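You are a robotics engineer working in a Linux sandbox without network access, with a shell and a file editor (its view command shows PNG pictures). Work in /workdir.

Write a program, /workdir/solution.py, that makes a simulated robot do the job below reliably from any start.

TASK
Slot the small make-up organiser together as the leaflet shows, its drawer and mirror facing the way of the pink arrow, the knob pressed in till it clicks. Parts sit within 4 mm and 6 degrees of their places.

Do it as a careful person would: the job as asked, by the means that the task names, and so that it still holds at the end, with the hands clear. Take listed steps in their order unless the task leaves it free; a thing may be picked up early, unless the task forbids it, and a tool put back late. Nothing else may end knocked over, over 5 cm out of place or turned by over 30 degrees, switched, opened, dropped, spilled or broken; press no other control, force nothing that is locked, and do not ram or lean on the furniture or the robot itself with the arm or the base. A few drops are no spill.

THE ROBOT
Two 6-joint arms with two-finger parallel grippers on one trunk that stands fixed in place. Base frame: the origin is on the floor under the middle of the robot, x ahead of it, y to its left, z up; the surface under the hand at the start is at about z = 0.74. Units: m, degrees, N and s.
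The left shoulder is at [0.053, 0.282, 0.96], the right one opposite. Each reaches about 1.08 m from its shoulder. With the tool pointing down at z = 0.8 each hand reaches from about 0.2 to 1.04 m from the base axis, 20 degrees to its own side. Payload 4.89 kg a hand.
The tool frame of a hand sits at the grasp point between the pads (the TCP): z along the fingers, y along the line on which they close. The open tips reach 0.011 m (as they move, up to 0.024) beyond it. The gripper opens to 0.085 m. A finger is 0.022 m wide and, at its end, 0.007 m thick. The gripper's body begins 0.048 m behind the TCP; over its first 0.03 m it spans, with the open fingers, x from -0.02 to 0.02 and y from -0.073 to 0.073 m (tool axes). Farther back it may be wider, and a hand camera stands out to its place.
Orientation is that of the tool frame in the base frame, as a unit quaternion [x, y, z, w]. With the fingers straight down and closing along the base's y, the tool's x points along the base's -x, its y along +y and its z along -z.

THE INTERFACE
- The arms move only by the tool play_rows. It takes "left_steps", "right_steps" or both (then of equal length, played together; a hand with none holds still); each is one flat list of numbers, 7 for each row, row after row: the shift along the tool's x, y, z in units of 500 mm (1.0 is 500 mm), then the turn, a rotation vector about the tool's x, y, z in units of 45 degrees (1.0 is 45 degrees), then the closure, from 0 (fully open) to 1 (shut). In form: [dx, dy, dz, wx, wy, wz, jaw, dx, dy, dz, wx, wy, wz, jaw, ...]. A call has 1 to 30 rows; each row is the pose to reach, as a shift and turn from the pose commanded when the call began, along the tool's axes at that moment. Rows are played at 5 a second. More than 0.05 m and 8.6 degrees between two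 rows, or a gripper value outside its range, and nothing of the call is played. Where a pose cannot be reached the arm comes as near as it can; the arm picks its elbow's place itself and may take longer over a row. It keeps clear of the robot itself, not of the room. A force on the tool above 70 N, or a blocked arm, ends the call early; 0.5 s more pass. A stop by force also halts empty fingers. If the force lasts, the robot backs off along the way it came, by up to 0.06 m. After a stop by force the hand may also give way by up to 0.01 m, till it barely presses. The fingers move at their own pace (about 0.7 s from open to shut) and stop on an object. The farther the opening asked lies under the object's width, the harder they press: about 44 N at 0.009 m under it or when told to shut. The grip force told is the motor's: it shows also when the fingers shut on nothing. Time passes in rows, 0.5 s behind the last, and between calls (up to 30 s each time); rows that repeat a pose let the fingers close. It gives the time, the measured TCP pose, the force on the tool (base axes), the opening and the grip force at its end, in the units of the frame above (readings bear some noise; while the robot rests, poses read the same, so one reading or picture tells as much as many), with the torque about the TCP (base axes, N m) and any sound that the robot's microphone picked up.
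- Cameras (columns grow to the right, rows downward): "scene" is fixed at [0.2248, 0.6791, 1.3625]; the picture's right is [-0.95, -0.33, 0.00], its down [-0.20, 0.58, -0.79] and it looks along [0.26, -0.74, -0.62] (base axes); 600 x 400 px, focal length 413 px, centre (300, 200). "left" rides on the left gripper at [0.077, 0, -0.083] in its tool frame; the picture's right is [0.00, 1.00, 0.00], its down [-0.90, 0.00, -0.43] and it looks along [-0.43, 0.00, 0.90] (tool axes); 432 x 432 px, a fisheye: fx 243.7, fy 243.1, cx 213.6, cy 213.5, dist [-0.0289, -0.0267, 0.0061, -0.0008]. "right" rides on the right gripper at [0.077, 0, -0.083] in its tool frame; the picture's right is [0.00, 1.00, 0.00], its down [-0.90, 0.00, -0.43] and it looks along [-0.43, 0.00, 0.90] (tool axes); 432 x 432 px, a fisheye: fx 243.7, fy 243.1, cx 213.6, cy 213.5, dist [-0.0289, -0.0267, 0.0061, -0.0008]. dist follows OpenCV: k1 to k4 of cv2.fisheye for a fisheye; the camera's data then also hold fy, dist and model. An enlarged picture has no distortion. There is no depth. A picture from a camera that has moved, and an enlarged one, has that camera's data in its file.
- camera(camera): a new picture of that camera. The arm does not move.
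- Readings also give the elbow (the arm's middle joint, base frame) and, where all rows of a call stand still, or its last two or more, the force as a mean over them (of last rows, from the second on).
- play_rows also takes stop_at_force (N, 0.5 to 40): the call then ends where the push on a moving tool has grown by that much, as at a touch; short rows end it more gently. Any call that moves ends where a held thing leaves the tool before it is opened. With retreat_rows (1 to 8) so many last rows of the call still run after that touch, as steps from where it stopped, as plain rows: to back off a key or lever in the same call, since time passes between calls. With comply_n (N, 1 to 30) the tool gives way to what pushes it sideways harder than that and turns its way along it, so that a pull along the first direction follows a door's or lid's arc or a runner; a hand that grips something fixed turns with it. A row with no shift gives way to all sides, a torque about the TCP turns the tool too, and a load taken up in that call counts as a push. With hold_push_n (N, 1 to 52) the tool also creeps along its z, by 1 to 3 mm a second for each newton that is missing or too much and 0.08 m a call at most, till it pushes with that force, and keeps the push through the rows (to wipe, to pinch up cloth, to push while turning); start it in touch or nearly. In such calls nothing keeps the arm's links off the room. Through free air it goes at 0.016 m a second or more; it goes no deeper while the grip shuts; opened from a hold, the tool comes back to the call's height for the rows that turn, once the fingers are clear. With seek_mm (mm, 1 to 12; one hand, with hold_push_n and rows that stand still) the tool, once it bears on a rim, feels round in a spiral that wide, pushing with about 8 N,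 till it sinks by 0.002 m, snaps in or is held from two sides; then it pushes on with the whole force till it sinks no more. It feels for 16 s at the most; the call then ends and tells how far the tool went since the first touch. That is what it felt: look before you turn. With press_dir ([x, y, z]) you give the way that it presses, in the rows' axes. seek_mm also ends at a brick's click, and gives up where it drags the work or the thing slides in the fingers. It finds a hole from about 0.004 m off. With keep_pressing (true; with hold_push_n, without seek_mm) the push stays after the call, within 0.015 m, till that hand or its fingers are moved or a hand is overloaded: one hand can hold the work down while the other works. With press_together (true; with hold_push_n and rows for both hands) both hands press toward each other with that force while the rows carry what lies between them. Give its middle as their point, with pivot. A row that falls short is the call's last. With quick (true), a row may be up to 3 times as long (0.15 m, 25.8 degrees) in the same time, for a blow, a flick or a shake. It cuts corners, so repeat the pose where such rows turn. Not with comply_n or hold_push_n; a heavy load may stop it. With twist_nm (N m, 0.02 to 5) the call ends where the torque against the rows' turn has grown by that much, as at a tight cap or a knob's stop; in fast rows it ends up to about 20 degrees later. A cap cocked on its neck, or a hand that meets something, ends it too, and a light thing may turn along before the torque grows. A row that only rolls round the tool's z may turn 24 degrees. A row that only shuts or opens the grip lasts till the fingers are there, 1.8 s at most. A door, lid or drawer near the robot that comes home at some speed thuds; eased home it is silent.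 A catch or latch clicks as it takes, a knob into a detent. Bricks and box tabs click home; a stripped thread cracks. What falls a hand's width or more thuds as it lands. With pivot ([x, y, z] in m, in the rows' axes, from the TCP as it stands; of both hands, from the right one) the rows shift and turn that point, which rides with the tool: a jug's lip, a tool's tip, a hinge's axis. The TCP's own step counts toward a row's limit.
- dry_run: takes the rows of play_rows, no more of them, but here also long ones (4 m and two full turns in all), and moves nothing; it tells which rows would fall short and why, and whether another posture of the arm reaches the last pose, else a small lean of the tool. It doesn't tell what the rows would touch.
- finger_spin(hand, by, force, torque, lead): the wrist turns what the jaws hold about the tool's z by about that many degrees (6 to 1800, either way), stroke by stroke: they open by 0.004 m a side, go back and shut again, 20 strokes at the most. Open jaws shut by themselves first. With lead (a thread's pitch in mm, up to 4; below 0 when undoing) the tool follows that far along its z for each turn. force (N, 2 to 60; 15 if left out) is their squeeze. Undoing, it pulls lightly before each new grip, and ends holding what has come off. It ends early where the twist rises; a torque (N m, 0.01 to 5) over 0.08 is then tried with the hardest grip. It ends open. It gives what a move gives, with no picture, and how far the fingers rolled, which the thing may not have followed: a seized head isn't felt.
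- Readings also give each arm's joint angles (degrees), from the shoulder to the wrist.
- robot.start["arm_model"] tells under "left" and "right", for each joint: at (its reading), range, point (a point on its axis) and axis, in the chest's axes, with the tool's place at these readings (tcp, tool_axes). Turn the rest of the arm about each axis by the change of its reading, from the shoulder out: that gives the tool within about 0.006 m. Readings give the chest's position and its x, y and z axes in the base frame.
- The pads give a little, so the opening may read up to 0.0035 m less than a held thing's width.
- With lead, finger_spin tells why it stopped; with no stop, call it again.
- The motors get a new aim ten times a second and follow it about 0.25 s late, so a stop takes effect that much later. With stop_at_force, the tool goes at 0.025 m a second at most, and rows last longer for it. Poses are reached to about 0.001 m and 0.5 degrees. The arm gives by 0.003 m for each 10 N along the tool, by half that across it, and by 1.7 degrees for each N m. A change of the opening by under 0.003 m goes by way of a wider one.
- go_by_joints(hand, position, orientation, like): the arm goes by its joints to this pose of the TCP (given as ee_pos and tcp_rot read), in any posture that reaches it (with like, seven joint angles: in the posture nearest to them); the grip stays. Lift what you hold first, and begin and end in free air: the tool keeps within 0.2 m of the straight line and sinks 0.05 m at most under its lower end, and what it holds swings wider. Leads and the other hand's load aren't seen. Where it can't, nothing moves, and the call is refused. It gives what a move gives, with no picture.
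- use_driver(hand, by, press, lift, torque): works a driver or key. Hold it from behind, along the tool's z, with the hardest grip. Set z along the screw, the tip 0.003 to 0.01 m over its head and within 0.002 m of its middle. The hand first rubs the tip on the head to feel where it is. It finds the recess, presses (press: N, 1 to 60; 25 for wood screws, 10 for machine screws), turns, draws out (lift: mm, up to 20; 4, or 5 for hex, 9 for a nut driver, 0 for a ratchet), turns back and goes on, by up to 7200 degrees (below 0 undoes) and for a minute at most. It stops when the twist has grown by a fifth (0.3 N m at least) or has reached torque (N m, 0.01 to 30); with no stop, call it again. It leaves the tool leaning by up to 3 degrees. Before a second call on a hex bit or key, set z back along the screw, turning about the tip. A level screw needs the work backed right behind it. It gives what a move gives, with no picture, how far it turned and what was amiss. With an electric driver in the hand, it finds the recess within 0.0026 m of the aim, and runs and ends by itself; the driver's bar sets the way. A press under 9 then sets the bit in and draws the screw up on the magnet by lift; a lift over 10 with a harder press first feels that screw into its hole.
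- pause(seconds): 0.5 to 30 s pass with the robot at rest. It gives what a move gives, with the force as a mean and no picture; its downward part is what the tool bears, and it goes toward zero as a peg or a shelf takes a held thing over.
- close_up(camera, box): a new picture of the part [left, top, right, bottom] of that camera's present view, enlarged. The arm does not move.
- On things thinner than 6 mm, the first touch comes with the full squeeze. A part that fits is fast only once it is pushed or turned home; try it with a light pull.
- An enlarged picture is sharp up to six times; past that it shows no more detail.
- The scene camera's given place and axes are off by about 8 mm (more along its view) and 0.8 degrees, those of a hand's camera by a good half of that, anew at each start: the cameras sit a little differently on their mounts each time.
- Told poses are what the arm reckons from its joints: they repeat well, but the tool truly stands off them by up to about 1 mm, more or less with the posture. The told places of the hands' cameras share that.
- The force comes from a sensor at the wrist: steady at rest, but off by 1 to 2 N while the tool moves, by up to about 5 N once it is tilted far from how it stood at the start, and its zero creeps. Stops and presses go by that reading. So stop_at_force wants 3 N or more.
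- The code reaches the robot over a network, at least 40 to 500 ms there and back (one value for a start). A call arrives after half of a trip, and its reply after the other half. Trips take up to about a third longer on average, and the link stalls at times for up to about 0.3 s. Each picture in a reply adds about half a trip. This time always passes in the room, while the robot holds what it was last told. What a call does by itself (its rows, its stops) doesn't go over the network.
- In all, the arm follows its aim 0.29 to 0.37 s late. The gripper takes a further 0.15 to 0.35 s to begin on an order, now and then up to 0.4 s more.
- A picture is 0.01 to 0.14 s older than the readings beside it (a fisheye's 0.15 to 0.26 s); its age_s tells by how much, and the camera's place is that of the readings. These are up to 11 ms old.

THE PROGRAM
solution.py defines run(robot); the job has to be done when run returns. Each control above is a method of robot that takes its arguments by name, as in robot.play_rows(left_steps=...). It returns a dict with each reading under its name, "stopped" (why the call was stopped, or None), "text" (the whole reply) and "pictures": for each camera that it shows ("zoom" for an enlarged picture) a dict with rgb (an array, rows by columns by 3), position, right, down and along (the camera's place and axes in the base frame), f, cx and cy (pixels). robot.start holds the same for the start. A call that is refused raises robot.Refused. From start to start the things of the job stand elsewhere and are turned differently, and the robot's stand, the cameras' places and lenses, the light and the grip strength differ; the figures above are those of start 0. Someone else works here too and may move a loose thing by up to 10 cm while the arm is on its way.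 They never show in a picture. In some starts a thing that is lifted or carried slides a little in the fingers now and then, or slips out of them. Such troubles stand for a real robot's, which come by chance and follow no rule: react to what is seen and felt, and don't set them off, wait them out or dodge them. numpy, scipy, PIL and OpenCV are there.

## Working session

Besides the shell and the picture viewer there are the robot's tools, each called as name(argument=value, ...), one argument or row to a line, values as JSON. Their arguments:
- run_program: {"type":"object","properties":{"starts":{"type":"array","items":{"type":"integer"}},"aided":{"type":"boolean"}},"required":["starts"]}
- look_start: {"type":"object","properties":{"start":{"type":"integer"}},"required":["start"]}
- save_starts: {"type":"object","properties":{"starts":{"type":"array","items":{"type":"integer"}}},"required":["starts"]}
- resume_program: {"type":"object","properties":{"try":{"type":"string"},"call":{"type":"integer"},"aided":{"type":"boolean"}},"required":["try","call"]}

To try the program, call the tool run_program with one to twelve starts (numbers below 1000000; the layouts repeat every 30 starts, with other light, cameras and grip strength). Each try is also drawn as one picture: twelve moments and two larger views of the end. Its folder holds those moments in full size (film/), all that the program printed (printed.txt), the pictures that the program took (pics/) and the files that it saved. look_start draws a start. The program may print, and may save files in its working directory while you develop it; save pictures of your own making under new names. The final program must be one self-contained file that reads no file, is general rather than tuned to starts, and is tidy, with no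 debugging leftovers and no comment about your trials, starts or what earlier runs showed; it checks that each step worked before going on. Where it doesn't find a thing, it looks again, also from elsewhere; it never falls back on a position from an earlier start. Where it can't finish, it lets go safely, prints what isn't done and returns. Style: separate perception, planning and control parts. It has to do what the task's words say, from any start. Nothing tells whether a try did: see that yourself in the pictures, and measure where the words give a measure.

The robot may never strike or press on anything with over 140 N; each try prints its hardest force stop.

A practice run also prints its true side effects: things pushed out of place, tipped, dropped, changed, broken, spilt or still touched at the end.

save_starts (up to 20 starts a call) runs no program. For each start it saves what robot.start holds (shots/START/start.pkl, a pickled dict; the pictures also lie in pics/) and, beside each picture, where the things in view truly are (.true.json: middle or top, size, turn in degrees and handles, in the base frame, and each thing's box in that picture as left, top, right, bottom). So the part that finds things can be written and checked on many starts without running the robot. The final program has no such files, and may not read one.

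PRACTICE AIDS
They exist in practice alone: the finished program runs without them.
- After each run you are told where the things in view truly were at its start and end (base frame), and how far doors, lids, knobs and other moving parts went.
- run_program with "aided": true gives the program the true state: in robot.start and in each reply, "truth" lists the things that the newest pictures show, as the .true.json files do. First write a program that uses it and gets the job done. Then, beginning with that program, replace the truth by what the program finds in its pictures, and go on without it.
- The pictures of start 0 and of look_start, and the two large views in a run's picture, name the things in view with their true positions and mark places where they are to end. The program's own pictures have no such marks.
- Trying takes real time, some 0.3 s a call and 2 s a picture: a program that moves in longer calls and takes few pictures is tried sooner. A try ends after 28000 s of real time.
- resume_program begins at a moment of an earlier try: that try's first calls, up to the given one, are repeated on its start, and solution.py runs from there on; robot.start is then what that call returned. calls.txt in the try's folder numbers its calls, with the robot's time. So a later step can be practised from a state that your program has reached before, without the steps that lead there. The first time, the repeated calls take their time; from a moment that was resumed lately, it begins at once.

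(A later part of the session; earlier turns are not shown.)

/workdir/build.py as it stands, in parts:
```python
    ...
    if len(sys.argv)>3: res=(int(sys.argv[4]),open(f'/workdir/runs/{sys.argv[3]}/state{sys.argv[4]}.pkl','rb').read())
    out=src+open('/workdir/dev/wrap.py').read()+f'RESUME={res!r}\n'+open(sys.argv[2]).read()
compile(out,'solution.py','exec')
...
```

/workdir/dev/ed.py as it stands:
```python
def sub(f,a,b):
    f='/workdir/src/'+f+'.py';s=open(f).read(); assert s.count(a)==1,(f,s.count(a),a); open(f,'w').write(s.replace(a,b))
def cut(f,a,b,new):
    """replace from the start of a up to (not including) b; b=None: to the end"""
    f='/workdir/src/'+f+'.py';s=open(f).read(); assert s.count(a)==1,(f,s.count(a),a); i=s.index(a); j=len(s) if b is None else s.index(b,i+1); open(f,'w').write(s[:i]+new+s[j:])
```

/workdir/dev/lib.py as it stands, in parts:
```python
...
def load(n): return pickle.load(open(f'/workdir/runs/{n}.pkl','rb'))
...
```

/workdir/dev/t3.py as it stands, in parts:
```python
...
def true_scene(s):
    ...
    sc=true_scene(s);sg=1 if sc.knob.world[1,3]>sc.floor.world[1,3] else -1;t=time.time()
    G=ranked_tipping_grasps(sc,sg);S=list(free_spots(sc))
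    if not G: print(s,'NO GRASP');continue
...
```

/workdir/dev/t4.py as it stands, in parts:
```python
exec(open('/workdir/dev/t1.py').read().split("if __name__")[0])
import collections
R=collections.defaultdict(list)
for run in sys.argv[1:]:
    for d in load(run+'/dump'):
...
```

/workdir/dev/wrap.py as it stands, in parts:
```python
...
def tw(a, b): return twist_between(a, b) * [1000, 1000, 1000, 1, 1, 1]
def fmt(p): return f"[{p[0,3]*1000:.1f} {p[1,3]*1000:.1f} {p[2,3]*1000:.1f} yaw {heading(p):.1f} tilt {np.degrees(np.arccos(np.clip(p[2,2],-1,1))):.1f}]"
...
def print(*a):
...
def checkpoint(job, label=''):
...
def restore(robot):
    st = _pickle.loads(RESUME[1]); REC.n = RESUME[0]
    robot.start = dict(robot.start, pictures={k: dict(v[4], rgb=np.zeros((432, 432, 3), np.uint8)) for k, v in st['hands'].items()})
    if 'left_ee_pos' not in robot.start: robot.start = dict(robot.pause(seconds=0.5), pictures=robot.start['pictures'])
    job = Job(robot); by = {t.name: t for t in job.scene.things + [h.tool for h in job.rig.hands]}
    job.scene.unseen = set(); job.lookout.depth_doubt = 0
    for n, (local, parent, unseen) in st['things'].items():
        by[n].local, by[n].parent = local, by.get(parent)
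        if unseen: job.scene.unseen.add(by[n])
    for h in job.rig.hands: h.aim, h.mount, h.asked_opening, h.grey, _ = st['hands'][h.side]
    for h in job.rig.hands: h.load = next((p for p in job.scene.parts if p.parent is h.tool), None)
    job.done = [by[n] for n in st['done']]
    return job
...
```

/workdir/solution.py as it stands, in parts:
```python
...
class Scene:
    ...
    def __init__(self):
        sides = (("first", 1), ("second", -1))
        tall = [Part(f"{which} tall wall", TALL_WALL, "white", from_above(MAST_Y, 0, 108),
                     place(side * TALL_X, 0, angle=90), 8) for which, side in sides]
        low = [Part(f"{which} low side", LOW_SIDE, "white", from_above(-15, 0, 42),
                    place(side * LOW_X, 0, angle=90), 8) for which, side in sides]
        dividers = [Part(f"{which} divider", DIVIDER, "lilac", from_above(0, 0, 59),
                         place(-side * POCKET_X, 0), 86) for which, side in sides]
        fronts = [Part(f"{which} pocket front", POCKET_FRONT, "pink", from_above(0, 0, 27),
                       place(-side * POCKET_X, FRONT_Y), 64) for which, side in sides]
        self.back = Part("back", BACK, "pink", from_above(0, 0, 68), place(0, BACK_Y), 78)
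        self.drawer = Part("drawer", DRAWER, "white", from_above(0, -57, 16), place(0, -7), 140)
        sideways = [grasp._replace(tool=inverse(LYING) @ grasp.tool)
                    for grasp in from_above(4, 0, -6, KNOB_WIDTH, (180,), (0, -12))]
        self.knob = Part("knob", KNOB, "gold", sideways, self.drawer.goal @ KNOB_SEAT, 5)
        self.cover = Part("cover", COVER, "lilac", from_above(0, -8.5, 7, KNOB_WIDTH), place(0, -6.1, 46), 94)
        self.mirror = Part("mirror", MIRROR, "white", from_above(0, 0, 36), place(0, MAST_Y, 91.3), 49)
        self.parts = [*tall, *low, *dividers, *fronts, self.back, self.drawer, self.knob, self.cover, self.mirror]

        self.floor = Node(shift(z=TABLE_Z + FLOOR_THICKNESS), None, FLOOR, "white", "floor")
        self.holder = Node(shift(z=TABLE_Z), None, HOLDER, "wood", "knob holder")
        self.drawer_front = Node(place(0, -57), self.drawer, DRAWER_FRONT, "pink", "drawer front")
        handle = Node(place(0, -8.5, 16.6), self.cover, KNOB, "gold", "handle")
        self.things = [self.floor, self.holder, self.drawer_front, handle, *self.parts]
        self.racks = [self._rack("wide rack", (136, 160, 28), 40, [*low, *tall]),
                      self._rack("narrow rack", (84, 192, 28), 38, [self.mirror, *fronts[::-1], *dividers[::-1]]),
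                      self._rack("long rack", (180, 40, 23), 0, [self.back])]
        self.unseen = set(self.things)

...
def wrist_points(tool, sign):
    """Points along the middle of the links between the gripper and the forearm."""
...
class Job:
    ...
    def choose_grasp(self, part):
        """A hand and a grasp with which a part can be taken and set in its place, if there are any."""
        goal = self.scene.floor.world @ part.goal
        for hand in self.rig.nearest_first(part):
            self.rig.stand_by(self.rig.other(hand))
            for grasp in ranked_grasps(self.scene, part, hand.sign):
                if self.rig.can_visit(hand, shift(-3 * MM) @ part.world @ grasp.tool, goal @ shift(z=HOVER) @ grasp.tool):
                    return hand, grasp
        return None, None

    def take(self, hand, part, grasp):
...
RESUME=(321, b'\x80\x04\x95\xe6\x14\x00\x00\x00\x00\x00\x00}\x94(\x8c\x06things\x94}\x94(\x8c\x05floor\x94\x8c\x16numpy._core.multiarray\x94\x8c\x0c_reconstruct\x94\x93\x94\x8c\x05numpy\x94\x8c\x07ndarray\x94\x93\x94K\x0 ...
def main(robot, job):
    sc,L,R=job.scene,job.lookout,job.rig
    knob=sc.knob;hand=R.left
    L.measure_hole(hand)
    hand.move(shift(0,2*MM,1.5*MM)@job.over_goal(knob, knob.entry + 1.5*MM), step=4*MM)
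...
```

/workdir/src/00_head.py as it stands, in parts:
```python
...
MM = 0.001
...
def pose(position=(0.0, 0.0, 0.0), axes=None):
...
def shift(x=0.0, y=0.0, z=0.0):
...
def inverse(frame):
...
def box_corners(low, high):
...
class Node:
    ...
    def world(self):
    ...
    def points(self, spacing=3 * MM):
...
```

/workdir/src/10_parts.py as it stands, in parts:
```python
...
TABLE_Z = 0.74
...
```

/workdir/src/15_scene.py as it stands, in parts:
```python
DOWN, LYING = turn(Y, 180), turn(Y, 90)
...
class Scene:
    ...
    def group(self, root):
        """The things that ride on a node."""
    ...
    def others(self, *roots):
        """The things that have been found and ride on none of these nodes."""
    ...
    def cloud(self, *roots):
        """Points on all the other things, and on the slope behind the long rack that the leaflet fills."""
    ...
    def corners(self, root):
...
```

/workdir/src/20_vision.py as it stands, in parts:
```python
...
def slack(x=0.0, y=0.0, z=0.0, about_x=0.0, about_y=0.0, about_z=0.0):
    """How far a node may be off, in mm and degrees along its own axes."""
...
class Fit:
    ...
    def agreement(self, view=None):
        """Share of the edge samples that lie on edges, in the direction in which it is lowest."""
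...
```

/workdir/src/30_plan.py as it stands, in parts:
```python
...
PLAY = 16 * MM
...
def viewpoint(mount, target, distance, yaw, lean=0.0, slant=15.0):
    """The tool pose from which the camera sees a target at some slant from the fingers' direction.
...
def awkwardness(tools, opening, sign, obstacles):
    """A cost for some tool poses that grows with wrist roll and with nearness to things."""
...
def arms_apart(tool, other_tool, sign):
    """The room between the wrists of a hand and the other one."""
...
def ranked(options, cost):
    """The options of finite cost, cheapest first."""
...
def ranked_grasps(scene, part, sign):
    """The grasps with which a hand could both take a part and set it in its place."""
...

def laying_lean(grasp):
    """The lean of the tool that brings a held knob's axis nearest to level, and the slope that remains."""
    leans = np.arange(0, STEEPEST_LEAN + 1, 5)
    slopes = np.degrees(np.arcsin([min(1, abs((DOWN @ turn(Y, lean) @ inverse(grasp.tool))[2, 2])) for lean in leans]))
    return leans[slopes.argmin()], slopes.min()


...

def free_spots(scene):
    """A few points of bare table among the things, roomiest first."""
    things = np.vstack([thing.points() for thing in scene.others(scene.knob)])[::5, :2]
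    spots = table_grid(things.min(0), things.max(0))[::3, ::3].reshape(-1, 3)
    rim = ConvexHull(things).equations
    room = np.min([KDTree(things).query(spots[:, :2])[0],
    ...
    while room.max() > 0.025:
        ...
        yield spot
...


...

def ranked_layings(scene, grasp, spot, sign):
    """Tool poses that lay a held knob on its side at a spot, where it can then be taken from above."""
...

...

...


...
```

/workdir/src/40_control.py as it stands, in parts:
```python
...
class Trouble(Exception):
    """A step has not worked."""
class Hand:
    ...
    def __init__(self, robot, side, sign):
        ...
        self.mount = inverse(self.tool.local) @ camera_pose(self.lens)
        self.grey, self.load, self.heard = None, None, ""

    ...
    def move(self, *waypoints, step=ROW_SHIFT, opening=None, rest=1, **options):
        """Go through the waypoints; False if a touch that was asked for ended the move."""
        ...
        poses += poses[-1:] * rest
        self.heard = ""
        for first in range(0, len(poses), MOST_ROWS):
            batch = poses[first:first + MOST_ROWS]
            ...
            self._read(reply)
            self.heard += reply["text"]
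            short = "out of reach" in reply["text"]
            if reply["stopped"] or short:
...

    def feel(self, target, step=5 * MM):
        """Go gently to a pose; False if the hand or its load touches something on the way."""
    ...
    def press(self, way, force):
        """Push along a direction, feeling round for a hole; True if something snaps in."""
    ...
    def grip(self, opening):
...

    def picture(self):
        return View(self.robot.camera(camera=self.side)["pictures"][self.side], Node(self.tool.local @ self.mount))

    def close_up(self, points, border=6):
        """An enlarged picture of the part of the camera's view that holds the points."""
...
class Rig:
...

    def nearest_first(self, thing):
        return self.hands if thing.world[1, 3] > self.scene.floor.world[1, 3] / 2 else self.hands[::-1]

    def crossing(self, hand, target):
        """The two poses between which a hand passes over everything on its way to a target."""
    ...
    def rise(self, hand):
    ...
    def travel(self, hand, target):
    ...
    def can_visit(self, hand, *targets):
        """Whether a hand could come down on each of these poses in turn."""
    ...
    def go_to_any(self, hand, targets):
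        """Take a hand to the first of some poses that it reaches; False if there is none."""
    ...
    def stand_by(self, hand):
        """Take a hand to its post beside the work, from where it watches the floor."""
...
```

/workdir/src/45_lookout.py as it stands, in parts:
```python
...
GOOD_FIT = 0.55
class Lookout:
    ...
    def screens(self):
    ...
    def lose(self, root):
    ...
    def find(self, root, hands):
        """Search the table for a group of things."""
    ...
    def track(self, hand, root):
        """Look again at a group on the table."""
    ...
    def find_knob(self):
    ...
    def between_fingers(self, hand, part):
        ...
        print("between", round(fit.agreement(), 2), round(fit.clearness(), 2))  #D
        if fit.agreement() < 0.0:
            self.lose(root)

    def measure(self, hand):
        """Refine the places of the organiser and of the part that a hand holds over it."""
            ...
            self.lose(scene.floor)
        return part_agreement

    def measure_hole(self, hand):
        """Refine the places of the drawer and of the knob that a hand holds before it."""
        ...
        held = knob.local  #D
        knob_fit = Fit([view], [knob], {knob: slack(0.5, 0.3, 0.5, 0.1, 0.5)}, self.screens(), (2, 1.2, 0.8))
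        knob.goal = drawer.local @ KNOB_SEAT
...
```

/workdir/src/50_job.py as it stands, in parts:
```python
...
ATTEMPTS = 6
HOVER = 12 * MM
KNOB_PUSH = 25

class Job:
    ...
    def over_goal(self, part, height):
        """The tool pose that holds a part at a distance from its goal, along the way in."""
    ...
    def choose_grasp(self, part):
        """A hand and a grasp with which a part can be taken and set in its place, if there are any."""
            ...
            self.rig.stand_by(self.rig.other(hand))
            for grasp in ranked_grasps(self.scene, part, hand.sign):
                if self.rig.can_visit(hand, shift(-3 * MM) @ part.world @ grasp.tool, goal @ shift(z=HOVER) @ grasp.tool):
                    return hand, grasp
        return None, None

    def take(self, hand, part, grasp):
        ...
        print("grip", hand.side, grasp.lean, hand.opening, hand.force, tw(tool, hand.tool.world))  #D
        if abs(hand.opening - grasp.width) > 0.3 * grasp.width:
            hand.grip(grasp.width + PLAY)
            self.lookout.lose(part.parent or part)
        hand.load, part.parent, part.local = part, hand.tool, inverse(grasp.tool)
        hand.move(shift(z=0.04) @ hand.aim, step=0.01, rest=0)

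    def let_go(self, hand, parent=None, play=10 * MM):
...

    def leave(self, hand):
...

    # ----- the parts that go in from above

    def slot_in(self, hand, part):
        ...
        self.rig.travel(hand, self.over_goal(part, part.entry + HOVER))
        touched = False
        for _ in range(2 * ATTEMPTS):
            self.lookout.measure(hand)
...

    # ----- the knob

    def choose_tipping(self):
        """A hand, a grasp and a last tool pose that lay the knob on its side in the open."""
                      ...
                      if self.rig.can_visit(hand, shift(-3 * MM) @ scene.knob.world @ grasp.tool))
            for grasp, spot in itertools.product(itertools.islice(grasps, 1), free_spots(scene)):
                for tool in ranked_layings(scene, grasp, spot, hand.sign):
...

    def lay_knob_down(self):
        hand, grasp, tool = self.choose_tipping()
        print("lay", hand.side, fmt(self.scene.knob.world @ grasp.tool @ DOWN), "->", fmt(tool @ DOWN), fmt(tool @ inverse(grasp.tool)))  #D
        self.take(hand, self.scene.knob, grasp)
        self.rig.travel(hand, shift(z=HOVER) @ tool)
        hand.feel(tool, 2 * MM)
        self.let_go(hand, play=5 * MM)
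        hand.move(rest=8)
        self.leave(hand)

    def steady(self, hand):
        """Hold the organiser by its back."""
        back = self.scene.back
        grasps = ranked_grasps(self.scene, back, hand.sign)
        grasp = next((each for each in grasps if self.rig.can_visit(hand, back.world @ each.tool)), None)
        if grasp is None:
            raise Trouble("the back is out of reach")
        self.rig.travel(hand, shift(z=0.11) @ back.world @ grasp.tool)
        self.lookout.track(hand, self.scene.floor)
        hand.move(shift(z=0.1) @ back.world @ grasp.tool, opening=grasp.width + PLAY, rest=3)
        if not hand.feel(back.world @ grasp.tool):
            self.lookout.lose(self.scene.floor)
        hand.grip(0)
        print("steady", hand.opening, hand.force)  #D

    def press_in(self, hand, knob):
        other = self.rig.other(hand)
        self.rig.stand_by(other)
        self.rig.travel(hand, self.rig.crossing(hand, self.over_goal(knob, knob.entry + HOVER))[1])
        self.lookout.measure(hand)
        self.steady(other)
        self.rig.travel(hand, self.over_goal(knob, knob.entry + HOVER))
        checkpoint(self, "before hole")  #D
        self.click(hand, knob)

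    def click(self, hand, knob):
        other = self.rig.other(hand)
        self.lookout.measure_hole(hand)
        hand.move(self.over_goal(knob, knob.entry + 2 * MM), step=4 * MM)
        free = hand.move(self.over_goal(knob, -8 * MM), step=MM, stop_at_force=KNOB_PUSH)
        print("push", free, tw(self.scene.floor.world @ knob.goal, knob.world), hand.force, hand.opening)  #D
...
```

View /workdir/pics/m.png

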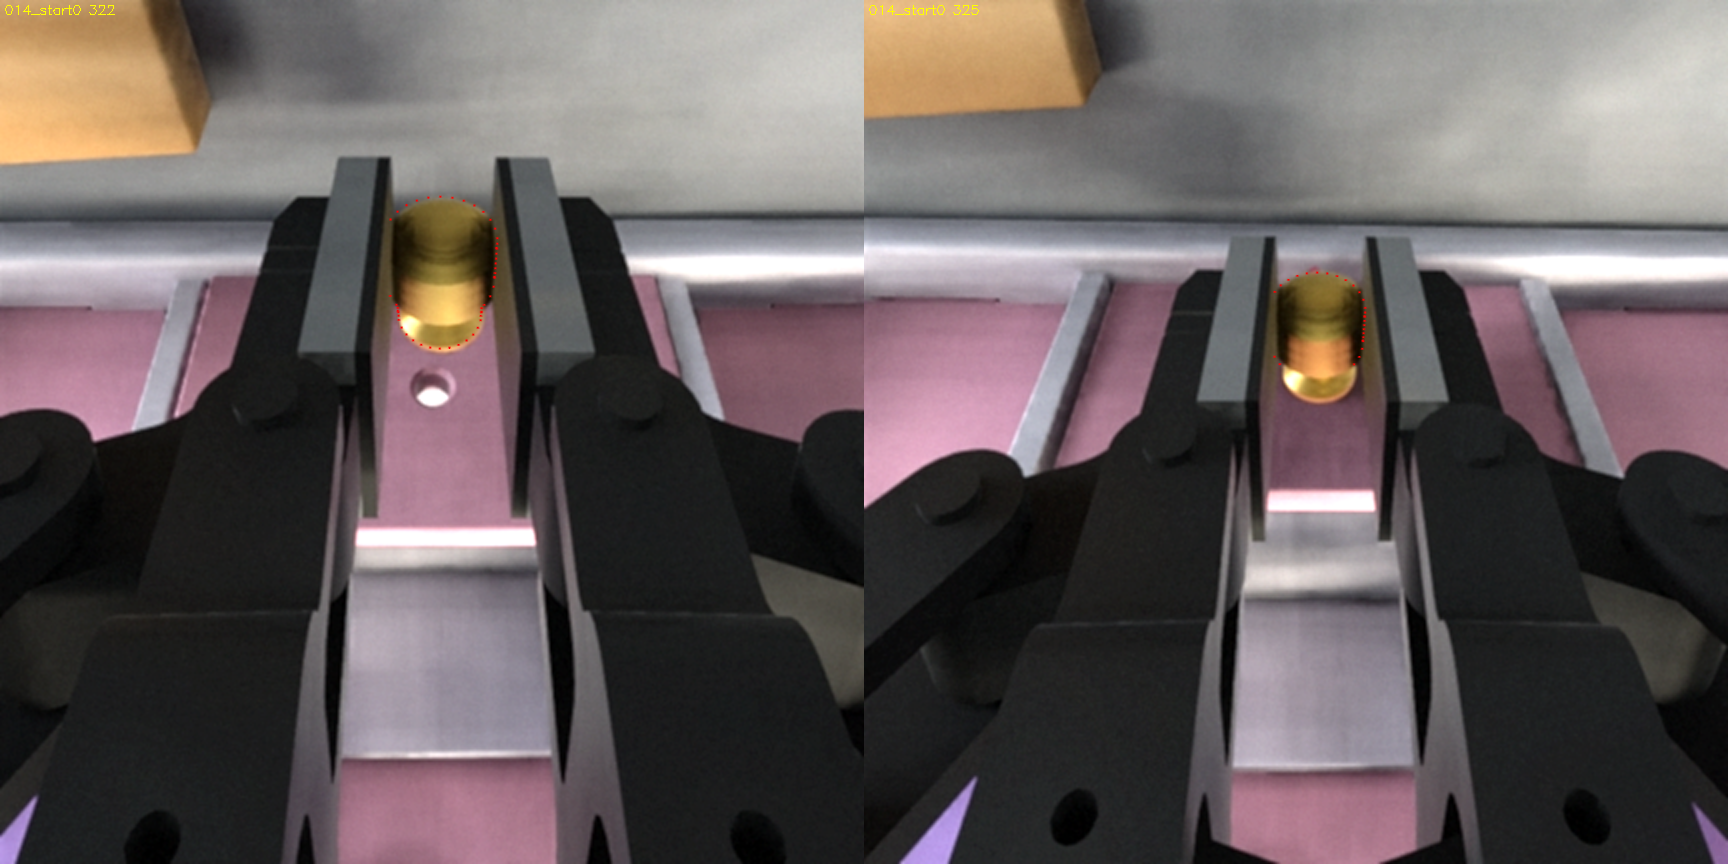

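```bash
cd /workdir && python3 - <<'EOF'
exec(open('dev/ed.py').read())
sub('30_plan','''def laying_lean(''','''def ranked_steadyings(scene, pressing, sign):
    """Grasps on the built-in back that leave room for the other hand, which presses the knob in."""
    back, obstacles = scene.back, scene.cloud(scene.back, scene.knob)

    def cost(grasp):
        tool = back.world @ grasp.tool
        room = arms_apart(tool, pressing, sign)
        return awkwardness([tool], grasp.width + PLAY, sign, obstacles) - 20 * room if room > 0 else np.inf

    return ranked(back.grasps, cost)


def laying_lean(''')
sub('45_lookout','fit.agreement() < 0.0','fit.agreement() < 0.4')
sub('45_lookout','{knob: slack(0.5, 0.3, 0.5, 0.1, 0.5)}, self.screens(), (2, 1.2, 0.8))','{knob: slack(2, 0.3, 0.5, 0.1, 0.5)}, self.screens())')
sub('45_lookout','''        return part_agreement

''','''        return part_agreement > GOOD_FIT

''')
sub('50_job','KNOB_PUSH = 25','KNOB_PUSHES = 16, 22, 28')
sub('50_job','''            for grasp in ranked_grasps(self.scene, part, hand.sign):
''','''            for grasp in ranked_grasps(self.scene, part, hand.sign):
                if part is self.scene.knob and not ranked_steadyings(self.scene, goal @ grasp.tool, -hand.sign):
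                    continue
''')
cut('50_job','        touched = False\n','    # ----- the knob','''        lowered = False
        for _ in range(2 * ATTEMPTS):
            self.lookout.measure(hand)
            miss = self.miss(part)
            aligned = np.linalg.norm(miss[:2]) < 2.5 * MM and np.linalg.norm(miss[3:]) < 2.5
            if lowered and aligned and miss[2] < 3 * MM:
                self.let_go(hand, self.scene.floor)
                part.local = part.goal
                return self.leave(hand)
            height = miss[2] + 6 * MM * lowered if aligned else max(miss[2], part.entry + HOVER)
            hand.move(shift(z=height - miss[2]) @ hand.aim, self.over_goal(part, height - 2 * MM), step=6 * MM)
            lowered = aligned
            free = None  #D
            if aligned:
                free = \\
                hand.feel(self.over_goal(part, -4 * MM), 3 * MM)
            print("down", tw(self.scene.floor.world @ part.goal, part.world), free, hand.force)  #D
        raise Trouble(f"the {part.name} does not go in")

'''.replace('            free = None  #D\n','').replace('                free = \\\n','').replace(' free, hand',' "as was asked" in hand.heard, hand'))
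cut('50_job','    def lay_knob_down',None,'''    def lay_knob_down(self):
        """See to it that the knob lies on its side, where a hand can take it by the head."""
        knob = self.scene.knob
        holder = self.rig.holding(knob)
        if holder:
            self.set_down(holder)
        for _ in range(ATTEMPTS):
            self.lookout.find_knob()
            if lies_ready(self.scene):
                return
            hand, grasp, tool = self.choose_tipping()
            print("lay", hand.side, fmt(knob.world @ grasp.tool @ DOWN), "->", fmt(tool @ DOWN), fmt(tool @ inverse(grasp.tool)))  #D
            self.take(hand, knob, grasp)
            self.set_down(hand, tool)
        raise Trouble("the knob does not stay on its side")

    def steady(self, hand, pressing):
        """Hold the organiser by its back."""
        back = self.scene.back
        grasps = ranked_steadyings(self.scene, pressing, hand.sign)
        grasp = next((each for each in grasps if self.rig.can_visit(hand, back.world @ each.tool)), None)
        if grasp is None:
            raise Trouble("the back is out of reach")
        self.rig.travel(hand, shift(z=0.07) @ back.world @ grasp.tool)
        self.lookout.track(hand, self.scene.floor)
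        hand.move(shift(z=0.06) @ back.world @ grasp.tool, opening=grasp.width + PLAY, rest=3)
        if not hand.feel(back.world @ grasp.tool):
            self.lookout.lose(self.scene.floor)
        hand.grip(0)
        print("steady", grasp.lean, hand.opening, hand.force, arms_apart(hand.aim, pressing, hand.sign))  #D
        if not hand.grips(grasp.width):
            self.lookout.lose(self.scene.floor)

    def press_in(self, hand, knob):
        other, start = self.rig.other(hand), knob.entry + HOVER
        self.rig.stand_by(other)
        self.rig.travel(hand, self.rig.crossing(hand, self.over_goal(knob, start))[1])
        self.lookout.measure(hand)
        self.steady(other, self.over_goal(knob, 0))
        self.rig.travel(hand, self.over_goal(knob, start))
        for force in KNOB_PUSHES:
            self.lookout.measure_hole(hand)
            hand.move(self.over_goal(knob, knob.entry + MM), step=4 * MM)
            if hand.press(-knob.world[:3, 2], force):
                break
            hand.move(pose(knob.world[:3, 2] * start) @ hand.aim, step=4 * MM)
        else:
            raise Trouble("the knob does not click")
        for each in (hand, other):
            self.let_go(each, self.scene.floor)
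        knob.local = knob.goal
        for each in (other, hand):
            self.leave(each)

    # ----- the order of things

    def add(self, part):
        hand = self.rig.holding(part)
        if self.scene.floor in self.scene.unseen:
            self.lookout.find(self.scene.floor, sorted(self.rig.hands, key=lambda each: each is hand))
        (self.press_in if part is self.scene.knob else self.slot_in)(hand or self.fetch(part), part)
        self.done.append(part)

    def fetch(self, part):
        root = part.parent or part
        if part is self.scene.knob:
            self.lay_knob_down()
        elif root in self.scene.unseen:
            self.lookout.find(root, self.rig.nearest_first(root))
        hand, grasp = self.choose_grasp(part)
        if hand is None:
            raise Trouble(f"the {part.name} cannot be got at")
        self.take(hand, part, grasp)
        return hand

    def back_off(self):
        """Free the hands that carry nothing, and lift both clear."""
        for hand in self.rig.hands:
            if hand.load and not hand.still_holds():
                self.scene.unseen.update(self.scene.group(hand.load))
                if hand.load is not self.scene.knob: raise RuntimeError("slipped out")  #D
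                self.let_go(hand)
            elif not hand.load and hand.asked_opening == 0:
                self.let_go(hand)
        for hand in sorted(self.rig.hands, key=lambda each: -each.aim[2, 3]):
            self.rig.rise(hand)

    def attempt(self, step, *arguments):
        """Carry out a step, starting it afresh after any trouble."""
        for tries_left in reversed(range(ATTEMPTS)):
            try:
                return step(*arguments)
            except Trouble as trouble:
                if not tries_left:
                    raise
                print(f"Trying again: {trouble}.")
            with contextlib.suppress(Trouble):
                self.back_off()

    def assemble(self):
        self.attempt(self.lookout.survey)
        checkpoint(self, "survey")  #D
        self.attempt(self.lay_knob_down)
        for part in self.scene.parts:
            checkpoint(self, "next: " + part.name)  #D
            self.attempt(self.add, part)

    def withdraw(self):
        """Set down whatever is still held, and take both hands away from the work."""
        with contextlib.suppress(Trouble):
            self.back_off()
        for hand in sorted(self.rig.hands, key=lambda each: each.load is not None):
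            with contextlib.suppress(Trouble):
                if hand.load:
                    self.set_down(hand)
                self.rig.stand_by(hand)
''')
sub('50_job','''    # ----- the parts that go in from above
''','''    def set_down(self, hand, tool=None):
        """Put a hand's load on the table, at a given tool pose or else on a free spot."""
        if tool is None:
            foot = np.r_[hand.load.world[:2, 3], hand.load.points()[:, 2].min()]
            tools = (pose(spot - foot) @ hand.aim for spot in free_spots(self.scene, hand.load))
            tool = next((each for each in tools if self.rig.can_visit(hand, each)), shift(z=TABLE_Z - foot[2]) @ hand.aim)
        self.rig.travel(hand, shift(z=HOVER) @ tool)
        hand.feel(tool, 2 * MM)
        self.let_go(hand, play=5 * MM)
        hand.move(rest=8)
        self.leave(hand)

    # ----- the parts that go in from above
''')
sub('50_job','free_spots(scene))','free_spots(scene, scene.knob))')
sub('50_job','if abs(hand.opening - grasp.width) > 0.3 * grasp.width:','if not hand.grips(grasp.width):')
sub('50_job','hand.load, part.parent, part.local = part, hand.tool, inverse(grasp.tool)','hand.load, hand.load_width = part, grasp.width\n        part.parent, part.local = hand.tool, inverse(grasp.tool)')
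sub('30_plan','def free_spots(scene):','def free_spots(scene, part):')
sub('30_plan','things = np.vstack([thing.points() for thing in scene.others(scene.knob)])','things = np.vstack([thing.points() for thing in scene.others(part)])')
sub('30_plan','''def ranked_layings(''','''def lies_ready(scene):
    """Whether the knob lies on its side with room for a hand to take it."""
    knob, grasp = scene.knob, scene.knob.grasps[0]
    return abs(knob.world[2, 2]) < 0.25 and any(
        awkwardness([knob.world @ grasp.tool], grasp.width + PLAY, sign, scene.cloud(knob)) < np.inf for sign in (1, -1))


def ranked_layings(''')
sub('40_control','''    def picture(self):''','''    def grips(self, width):
        return abs(self.opening - width) < min(0.3 * width, 5 * MM)

    def still_holds(self):
        self.grip(0)
        return self.opening > 0.5 * self.load_width

    def picture(self):''')
sub('40_control','self.grey, self.load, self.heard = None, None, ""','self.grey, self.load, self.load_width = None, None, 0')
sub('40_control','        self.heard = ""\n','        self.heard = ""  #D\n')
sub('40_control','self.heard += reply["text"]\n','self.heard += reply["text"]  #D\n')
sub('40_control','''    def nearest_first(''','''    def holding(self, part):
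        return next((hand for hand in self.hands if hand.load is part), None)

    def nearest_first(''')
sub('00_head','import collections\n','import collections\nimport contextlib\n')
s=open('dev/wrap.py').read()
s=s.replace("    job.done = [","    for h in job.rig.hands: h.load_width = h.opening\n    job.done = [")
open('dev/wrap.py','w').write(s)
EOF
cat > dev/e4.py <<'EOF'
def main(robot, job):
    sc,L,R=job.scene,job.lookout,job.rig
    try:
        if not RESUME: job.assemble()
        for part in sc.parts:
            if part in job.done: continue
            checkpoint(job,'next: '+part.name);job.attempt(job.add,part)
    except RuntimeError:
        hand=next(h for h in R.hands if h.load);part=hand.load;job.let_go(hand);checkpoint(job,'slipped '+part.name)
        spot=np.r_[part.world[:2,3],TABLE_Z+.03];R.rise(hand)
        R.stand_by(R.other(hand))
        for yaw in (-120,-60,0,60,120):
            if R.go_to_any(hand,[viewpoint(hand.mount,spot,.4,yaw,0,25)]): hand.close_up(spot+box_corners((-.12,-.12,0),(.12,.12,0)))
    job.withdraw();checkpoint(job,'end')
    for h in R.hands: h.close_up(sc.corners(sc.floor))
EOF
sed -i 's/free_spots(sc))/free_spots(sc,sc.knob))/' dev/t3.py
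cat > dev/t7.py <<'EOF'
exec(open('/workdir/dev/t3.py').read().split("if __name__=='__main__':\n  for")[0])
for s in range(30):
    sc=true_scene(s);out=[]
    for p in sc.parts:
        sg=1 if p.world[1,3]>sc.floor.world[1,3]/2 else -1
        if p is sc.knob:
            out.append([[len(ranked_steadyings(sc,sc.floor.world@p.goal@g.tool,-k)) for g in p.grasps] for k in (1,-1)])
        else:
            G=ranked_grasps(sc,p,sg);out.append(len(G))
        p.parent,p.local=sc.floor,p.goal
    print(s,out,flush=True)
EOF
(timeout 550 python3 dev/t7.py > /tmp/t7.txt 2>&1 &) ; timeout 550 python3 dev/t3.py | cut -c1-170; sleep 20; cat /tmp/t7.txt
```

```text
0 59 lean -30 yaw -45 clear 8 depth 5.0 [55.  5.] [([0.27, 0.11], [80, 60, 100]), ([0.38, 0.26], [80, 100, -100])] 13 0.7s
1 57 lean -30 yaw -22 clear 8 depth 5.0 [55.  5.] [([0.35, 0.18], [80, 100, -100]), ([0.57, -0.16], [])] 13 0.6s
2 5 lean -30 yaw 0 clear 4 depth 5.0 [55.  5.] [([0.34, 0.2], [80, 100, 120]), ([0.26, -0.14], [100, -220, -180])] 11 0.8s
3 51 lean -30 yaw 22 clear 8 depth 5.0 [55.  5.] [([0.28, 0.01], [80, 100, 120]), ([0.29, 0.13], [-80, 80, 100])] 12 0.7s
4 47 lean -30 yaw -22 clear 8 depth 5.0 [55.  5.] [([0.27, -0.11], [160, 180, 80]), ([0.44, -0.11], [140, 160, 80])] 16 0.7s
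5 59 lean -30 yaw -45 clear 8 depth 5.0 [55.  5.] [([0.31, 0.15], [100, -80, -100]), ([0.3, 0.0], [80, -80, 100])] 11 0.7s
6 37 lean -30 yaw 45 clear 8 depth 5.0 [55.  5.] [([0.27, 0.06], [-60, -80, 80]), ([0.27, 0.0], [80, 100, 120])] 12 0.8s
7 28 lean -30 yaw 68 clear 8 depth 5.0 [55.  5.] [([0.29, 0.04], [60, 80, -80]), ([0.28, -0.01], [60, 80, -80])] 17 0.8s
8 42 lean -30 yaw 45 clear 8 depth 5.0 [55.  5.] [([0.32, 0.2], [80, 100, 120]), ([0.32, 0.15], [80, 100, 120])] 13 0.8s
9 20 lean -30 yaw 45 clear 4 depth 1.5 [30.    2.19] [([0.26, -0.14], [60, 40, -200]), ([0.28, -0.0], [-60, -80, -40])] 14 0.8s
10 29 lean -30 yaw 45 clear 8 depth 5.0 [55.  5.] [([0.29, 0.11], [-80, 80, 100]), ([0.28, 0.02], [80, 100, 120])] 12 0.7s
11 21 lean -30 yaw 45 clear 8 depth 5.0 [55.  5.] [([0.27, -0.05], [80, 100, 120]), ([0.27, 0.0], [80, 100, 120])] 7 0.8s
12 57 lean -30 yaw -22 clear 8 depth 5.0 [55.  5.] [([0.32, -0.09], [-180, -200, 60]), ([0.33, 0.05], [80, 100, -120])] 8 0.7s
13 57 lean -30 yaw -22 clear 8 depth 5.0 [55.  5.] [([0.64, -0.06], []), ([0.62, -0.01], [-160, -180])] 15 0.4s
14 58 lean -30 yaw 90 clear 8 depth 5.0 [55.  5.] [([0.27, 0.01], [80, 100, 120]), ([0.27, 0.06], [-80, 80, 100])] 10 0.7s
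15 32 lean -20 yaw -23 clear 8 depth 0.8 [55. 15.] [([0.39, 0.24], [100, 120, -140]), ([0.54, 0.15], [-120])] 15 0.8s
16 46 lean -30 yaw -68 clear 8 depth 5.0 [55.  5.] [([0.27, 0.08], [80, 100, 120]), ([0.27, 0.14], [-60, -80, 80])] 15 0.7s
17 48 lean -30 yaw 0 clear 8 depth 5.0 [55.  5.] [([0.38, 0.21], [120, 140, 160]), ([0.32, 0.2], [80, 100, 120])] 19 0.6s
18 6 lean -30 yaw -45 clear 8 depth 5.0 [55.  5.] [([0.35, 0.2], [120, 140, 160]), ([0.33, 0.14], [-80, 80, 100])] 17 0.9s
19 43 lean -30 yaw 23 clear 8 depth 5.0 [55.  5.] [([0.39, 0.13], [-80, 100, 120]), ([0.39, 0.0], [80, 100, 120])] 14 0.6s
20 1 lean -20 yaw 0 clear 1 depth 0.8 [55. 15.] [([0.36, 0.04], [80, 100, -100]), ([0.37, 0.09], [60, 80, 100])] 9 0.6s
21 15 lean -30 yaw 23 clear 8 depth 5.0 [55.  5.] [([0.3, 0.19], [80, 100, 120]), ([0.28, 0.09], [-80, 80, 100])] 17 0.8s
22 18 lean -30 yaw 22 clear 8 depth 5.0 [55.  5.] [([0.33, 0.22], [80, 100, 120]), ([0.32, -0.09], [120, 140, 160])] 11 0.8s
23 59 lean -30 yaw -45 clear 8 depth 5.0 [55.  5.] [([0.44, 0.09], [100, 120, -140]), ([0.31, -0.1], [60, -100, 100])] 15 0.8s
24 58 lean -30 yaw -45 clear 8 depth 5.0 [55.  5.] [([0.28, 0.04], [80, 100, -120]), ([0.28, 0.1], [80, -80, 100])] 18 0.6s
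25 57 lean -30 yaw -45 clear 8 depth 5.0 [55.  5.] [([0.33, 0.13], [80, 60, -80]), ([0.33, 0.08], [80, 60, 100])] 10 0.6s
26 56 lean -30 yaw -45 clear 8 depth 5.0 [55.  5.] [([0.39, -0.08], [60, 80, 100]), ([0.39, -0.02], [60, 80, -80])] 13 0.7s
27 52 lean -30 yaw -22 clear 8 depth 5.0 [55.  5.] [([0.54, 0.1], []), ([0.26, -0.12], [-180, -200, 40])] 17 0.7s
28 57 lean -30 yaw -45 clear 8 depth 5.0 [55.  5.] [([0.27, 0.03], [60, 80, 100]), ([0.27, 0.09], [80, 60, -80])] 12 0.7s
29 20 lean -30 yaw -22 clear 8 depth 5.0 [55.  5.] [([0.28, 0.18], [120, 140, 160]), ([0.26, 0.05], [80, 100, 120])] 20 0.9s
0 [10, 10, 6, 6, 6, 6, 2, 2, 6, 6, [[0, 6], [0, 6]], 2, 10]
1 [10, 10, 6, 6, 6, 6, 2, 2, 6, 6, [[0, 6], [0, 6]], 2, 10]
2 [10, 10, 6, 6, 6, 6, 2, 2, 6, 6, [[0, 6], [0, 6]], 2, 10]
3 [10, 10, 6, 6, 6, 6, 2, 2, 6, 6, [[0, 6], [0, 6]], 2, 9]
4 [10, 10, 6, 6, 6, 6, 2, 2, 6, 6, [[0, 0], [6, 6]], 1, 10]
5 [10, 10, 6, 6, 6, 6, 2, 2, 6, 6, [[0, 4], [0, 6]], 1, 10]
6 [10, 10, 6, 6, 6, 6, 2, 2, 6, 6, [[0, 6], [0, 6]], 2, 9]
7 [10, 10, 6, 6, 6, 6, 2, 2, 6, 6, [[0, 2], [0, 6]], 2, 10]
8 [10, 8, 6, 3, 6, 6, 2, 2, 6, 6, [[2, 6], [0, 2]], 2, 9]
9 [10, 10, 6, 6, 6, 6, 2, 2, 6, 6, [[0, 2], [0, 6]], 2, 9]
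10 [10, 10, 6, 6, 6, 6, 2, 2, 6, 6, [[0, 6], [0, 2]], 1, 10]
11 [10, 10, 6, 6, 6, 6, 2, 2, 6, 6, [[0, 2], [2, 6]], 1, 10]
12 [10, 10, 6, 6, 6, 6, 2, 2, 6, 6, [[0, 6], [0, 2]], 1, 10]
13 [10, 10, 6, 6, 6, 6, 2, 2, 6, 6, [[0, 6], [0, 2]], 1, 10]
14 [10, 10, 6, 6, 6, 6, 2, 2, 6, 6, [[0, 4], [0, 6]], 1, 10]
```

```bash
cd /workdir && pkill -f t7.py; python3 - <<'EOF'
exec(open('dev/ed.py').read())
cut('30_plan','def lies_ready','def ranked_layings','')
sub('15_scene','(180,), (0, -12))','(180,), (-12, 0))')
sub('30_plan','        tool = back.world @ grasp.tool\n','        tool = scene.floor.world @ back.goal @ grasp.tool\n')
sub('50_job','''            if lies_ready(self.scene):
                return
''','''            lying = abs(knob.world[2, 2]) < 0.25 and knob.world[2, 3] < TABLE_Z + 12 * MM
            choice = lying and self.choose_grasp(knob)
            if choice:
                return choice
''')
sub('50_job','"""See to it that the knob lies on its side, where a hand can take it by the head."""','"""See to it that the knob lies on its side; gives the hand and the grasp that can then take it."""')
sub('50_job','        return None, None\n','        return None\n')
cut('50_job','''        if part is self.scene.knob:
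            self.lay_knob_down()''','    def back_off','''        if part is not self.scene.knob and root in self.scene.unseen:
            self.lookout.find(root, self.rig.nearest_first(root))
        choice = self.lay_knob_down() if part is self.scene.knob else self.choose_grasp(part)
        if choice is None:
            raise Trouble(f"the {part.name} cannot be got at")
        hand, grasp = choice
        self.take(hand, part, grasp)
        return hand

''')
EOF
python3 build.py dev dev/e4.py; python3 -m pyflakes solution.py 2>/dev/null | head
```

```text
1810 lines
```

run_program(
  starts=[1,2,4,13],
)

```text
start 1: the program ran to its end; ended at 307 s after 155 calls; force stops 0; side effects: none; picture: runs/015_start1/film.png
truly, at the start (base frame, m): white organiser floor middle [0.424, -0.021, 0.745], turned -94.0 degrees; low white side middle [0.441, 0.237, 0.789], turned -105.0 degrees; low white side middle [0.48, 0.227, 0.789], turned -105.0 degrees; tall white wall middle [0.518, 0.216, 0.82], turned -105.0 degrees; tall white wall middle [0.557, 0.206, 0.82], turned -105.0 degrees; pink pocket front middle [0.468, -0.232, 0.778], turned -94.0 degrees; lilac divider middle [0.544, -0.237, 0.789], turned -94.0 degrees; pink pocket front middle [0.506, -0.235, 0.778], turned -94.0 degrees; lilac divider middle [0.582, -0.24, 0.789], turned -94.0 degrees; long pink back middle [0.561, -0.003, 0.794], turned -95.0 degrees; small organiser drawer middle [0.312, -0.204, 0.762], turned -86.0 degrees; lilac drawer cover middle [0.271, 0.076, 0.752], turned 175.0 degrees; cat-ear mirror middle [0.431, -0.229, 0.779], turned -94.0 degrees; gold drawer knob middle [0.288, 0.207, 0.751], turned -26.0 degrees; pink eyeshadow pan middle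 [0.594, -0.518, 0.747], turned -93.0 degrees; green eyeshadow pan middle [0.66, -0.518, 0.747], turned -84.0 degrees
truly, at the end (base frame, m): white organiser floor middle [0.424, -0.021, 0.745], turned -93.0 degrees; low white side middle [0.441, 0.237, 0.789], turned -105.0 degrees; low white side middle [0.48, 0.227, 0.789], turned -105.0 degrees; tall white wall middle [0.421, -0.063, 0.816], turned -4.0 degrees; tall white wall middle [0.556, 0.203, 0.82], turned -105.0 degrees; pink pocket front middle [0.468, -0.232, 0.778], turned -94.0 degrees; lilac divider middle [0.544, -0.237, 0.789], turned -94.0 degrees; pink pocket front middle [0.506, -0.235, 0.778], turned -94.0 degrees; lilac divider middle [0.582, -0.24, 0.789], turned -94.0 degrees; long pink back middle [0.561, -0.003, 0.794], turned -95.0 degrees; small organiser drawer middle [0.312, -0.204, 0.762], turned -86.0 degrees; lilac drawer cover middle [0.271, 0.076, 0.752], turned 175.0 degrees; cat-ear mirror middle [0.431, -0.229, 0.779], turned -94.0 degrees; gold drawer knob middle [0.351, 0.183, 0.747], turned 176.0 degrees; wide panel rack middle [0.499, 0.221, 0.754], turned -105.0 degrees; narrow panel rack middle [0.506, -0.235, 0.754], turned -94.0 degrees

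start 2: the program ran to its end; ended at 740 s after 408 calls; force stops 0; side effects: none; picture: runs/015_start2/film.png
truly, at the start (base frame, m): white organiser floor middle [0.415, -0.005, 0.745], turned -90.0 degrees; low white side middle [0.433, 0.252, 0.789], turned -105.0 degrees; low white side middle [0.472, 0.242, 0.789], turned -105.0 degrees; tall white wall middle [0.511, 0.232, 0.82], turned -105.0 degrees; tall white wall middle [0.549, 0.221, 0.82], turned -105.0 degrees; pink pocket front middle [0.434, -0.203, 0.778], turned -88.0 degrees; lilac divider middle [0.51, -0.199, 0.789], turned -88.0 degrees; pink pocket front middle [0.472, -0.201, 0.778], turned -88.0 degrees; lilac divider middle [0.548, -0.198, 0.789], turned -88.0 degrees; long pink back middle [0.554, -0.017, 0.794], turned -87.0 degrees; small organiser drawer middle [0.289, -0.231, 0.762], turned -87.0 degrees; lilac drawer cover middle [0.272, 0.097, 0.752], turned 4.0 degrees; cat-ear mirror middle [0.396, -0.204, 0.779], turned -88.0 degrees; gold drawer knob middle [0.502, 0.001, 0.751], turned -22.0 degrees; narrow panel rack middle [0.472, -0.201, 0.754], turned -88.0 degrees; wide panel rack middle [0.491, 0.237, 0.754], turned -105.0 degrees
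truly, at the end (base frame, m): white organiser floor middle [0.423, -0.006, 0.745], turned -90.0 degrees; low white side middle [0.423, -0.114, 0.785], turned 0.0 degrees; low white side middle [0.423, 0.101, 0.785], turned 0.0 degrees; tall white wall middle [0.423, -0.049, 0.816], turned 0.0 degrees; tall white wall middle [0.423, 0.036, 0.816], turned 0.0 degrees; pink pocket front middle [0.369, -0.081, 0.774], turned -90.0 degrees; lilac divider middle [0.423, -0.081, 0.785], turned -90.0 degrees; pink pocket front middle [0.369, 0.069, 0.774], turned -90.0 degrees; lilac divider middle [0.423, 0.069, 0.785], turned -90.0 degrees; long pink back middle [0.48, -0.006, 0.798], turned 90.0 degrees; small organiser drawer middle [0.418, -0.007, 0.772], turned -90.0 degrees; lilac drawer cover middle [0.417, -0.006, 0.808], turned -90.0 degrees; cat-ear mirror middle [0.442, -0.006, 0.874], turned -90.0 degrees; gold drawer knob middle [0.352, -0.007, 0.772], turned 90.0 degrees; wide panel rack middle [0.491, 0.237, 0.754], turned -105.0 degrees; narrow panel rack middle [0.472, -0.201, 0.754], turned -88.0 degrees

start 4: the program ran to its end; ended at 968 s after 446 calls; force stops 0; side effects: none; picture: runs/015_start4/film.png
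truly, at the start (base frame, m): white organiser floor middle [0.354, 0.045, 0.745], turned -1.0 degrees; low white side middle [0.43, 0.26, 0.789], turned -104.0 degrees; low white side middle [0.469, 0.251, 0.789], turned -104.0 degrees; tall white wall middle [0.508, 0.241, 0.82], turned -104.0 degrees; tall white wall middle [0.546, 0.232, 0.82], turned -104.0 degrees; pink pocket front middle [0.442, -0.215, 0.778], turned -91.0 degrees; lilac divider middle [0.518, -0.216, 0.789], turned -91.0 degrees; pink pocket front middle [0.48, -0.216, 0.778], turned -91.0 degrees; lilac divider middle [0.556, -0.217, 0.789], turned -91.0 degrees; long pink back middle [0.531, -0.016, 0.794], turned -94.0 degrees; small organiser drawer middle [0.303, -0.211, 0.762], turned -81.0 degrees; lilac drawer cover middle [0.286, 0.203, 0.752], turned -8.0 degrees; cat-ear mirror middle [0.404, -0.214, 0.779], turned -91.0 degrees; gold drawer knob middle [0.316, -0.127, 0.751], turned 38.0 degrees; wide panel rack middle [0.488, 0.246, 0.754], turned -104.0 degrees; narrow panel rack middle [0.48, -0.216, 0.754], turned -91.0 degrees
truly, at the end (base frame, m): white organiser floor middle [0.356, 0.048, 0.745], turned -1.0 degrees; low white side middle [0.464, 0.046, 0.785], turned 89.0 degrees; low white side middle [0.249, 0.05, 0.785], turned 89.0 degrees; tall white wall middle [0.399, 0.047, 0.816], turned 89.0 degrees; tall white wall middle [0.314, 0.049, 0.816], turned 89.0 degrees; pink pocket front middle [0.43, -0.007, 0.774], turned -1.0 degrees; lilac divider middle [0.431, 0.047, 0.785], turned -1.0 degrees; pink pocket front middle [0.28, -0.004, 0.774], turned -1.0 degrees; lilac divider middle [0.281, 0.05, 0.785], turned -1.0 degrees; long pink back middle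 [0.358, 0.105, 0.798], turned -1.0 degrees; small organiser drawer middle [0.356, 0.043, 0.772], turned -1.0 degrees; lilac drawer cover middle [0.356, 0.042, 0.808], turned -1.0 degrees; cat-ear mirror middle [0.357, 0.067, 0.874], turned -1.0 degrees; gold drawer knob middle [0.355, -0.023, 0.772], turned -1.0 degrees; narrow panel rack middle [0.481, -0.215, 0.754], turned -92.0 degrees; wide panel rack middle [0.488, 0.246, 0.754], turned -104.0 degrees

start 13: the program ran to its end; ended at 357 s after 205 calls; force stops 0; side effects: none; picture: runs/015_start13/film.png
truly, at the start (base frame, m): white organiser floor middle [0.488, 0.034, 0.745], turned -90.0 degrees; low white side middle [0.507, 0.291, 0.789], turned -85.0 degrees; low white side middle [0.547, 0.294, 0.789], turned -85.0 degrees; tall white wall middle [0.587, 0.298, 0.82], turned -85.0 degrees; tall white wall middle [0.626, 0.301, 0.82], turned -85.0 degrees; pink pocket front middle [0.599, -0.165, 0.778], turned -96.0 degrees; lilac divider middle [0.675, -0.172, 0.789], turned -96.0 degrees; pink pocket front middle [0.637, -0.169, 0.778], turned -96.0 degrees; lilac divider middle [0.713, -0.176, 0.789], turned -96.0 degrees; long pink back middle [0.667, 0.075, 0.794], turned -71.0 degrees; small organiser drawer middle [0.425, -0.169, 0.762], turned -106.0 degrees; lilac drawer cover middle [0.397, 0.264, 0.752], turned -12.0 degrees; cat-ear mirror middle [0.561, -0.161, 0.779], turned -96.0 degrees; gold drawer knob middle [0.352, 0.1, 0.751], turned 144.0 degrees; narrow panel rack middle [0.637, -0.169, 0.754], turned -96.0 degrees; wide panel rack middle [0.567, 0.296, 0.754], turned -85.0 degrees
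truly, at the end (base frame, m): white organiser floor middle [0.486, 0.034, 0.745], turned -90.0 degrees; low white side middle [0.487, -0.074, 0.785], turned 0.0 degrees; low white side middle [0.486, 0.141, 0.785], turned 1.0 degrees; tall white wall middle [0.486, -0.009, 0.816], turned 0.0 degrees; tall white wall middle [0.486, 0.076, 0.816], turned 0.0 degrees; pink pocket front middle [0.599, -0.165, 0.778], turned -96.0 degrees; lilac divider middle [0.675, -0.172, 0.789], turned -96.0 degrees; pink pocket front middle [0.637, -0.169, 0.778], turned -96.0 degrees; lilac divider middle [0.713, -0.176, 0.789], turned -96.0 degrees; long pink back middle [0.667, 0.075, 0.794], turned -71.0 degrees; small organiser drawer middle [0.425, -0.169, 0.762], turned -106.0 degrees; lilac drawer cover middle [0.397, 0.264, 0.752], turned -12.0 degrees; cat-ear mirror middle [0.562, -0.161, 0.779], turned -96.0 degrees; gold drawer knob middle [0.633, 0.003, 0.747], turned 129.0 degrees; narrow panel rack middle [0.637, -0.169, 0.754], turned -96.0 degrees; wide panel rack middle [0.567, 0.296, 0.754], turned -85.0 degrees
```

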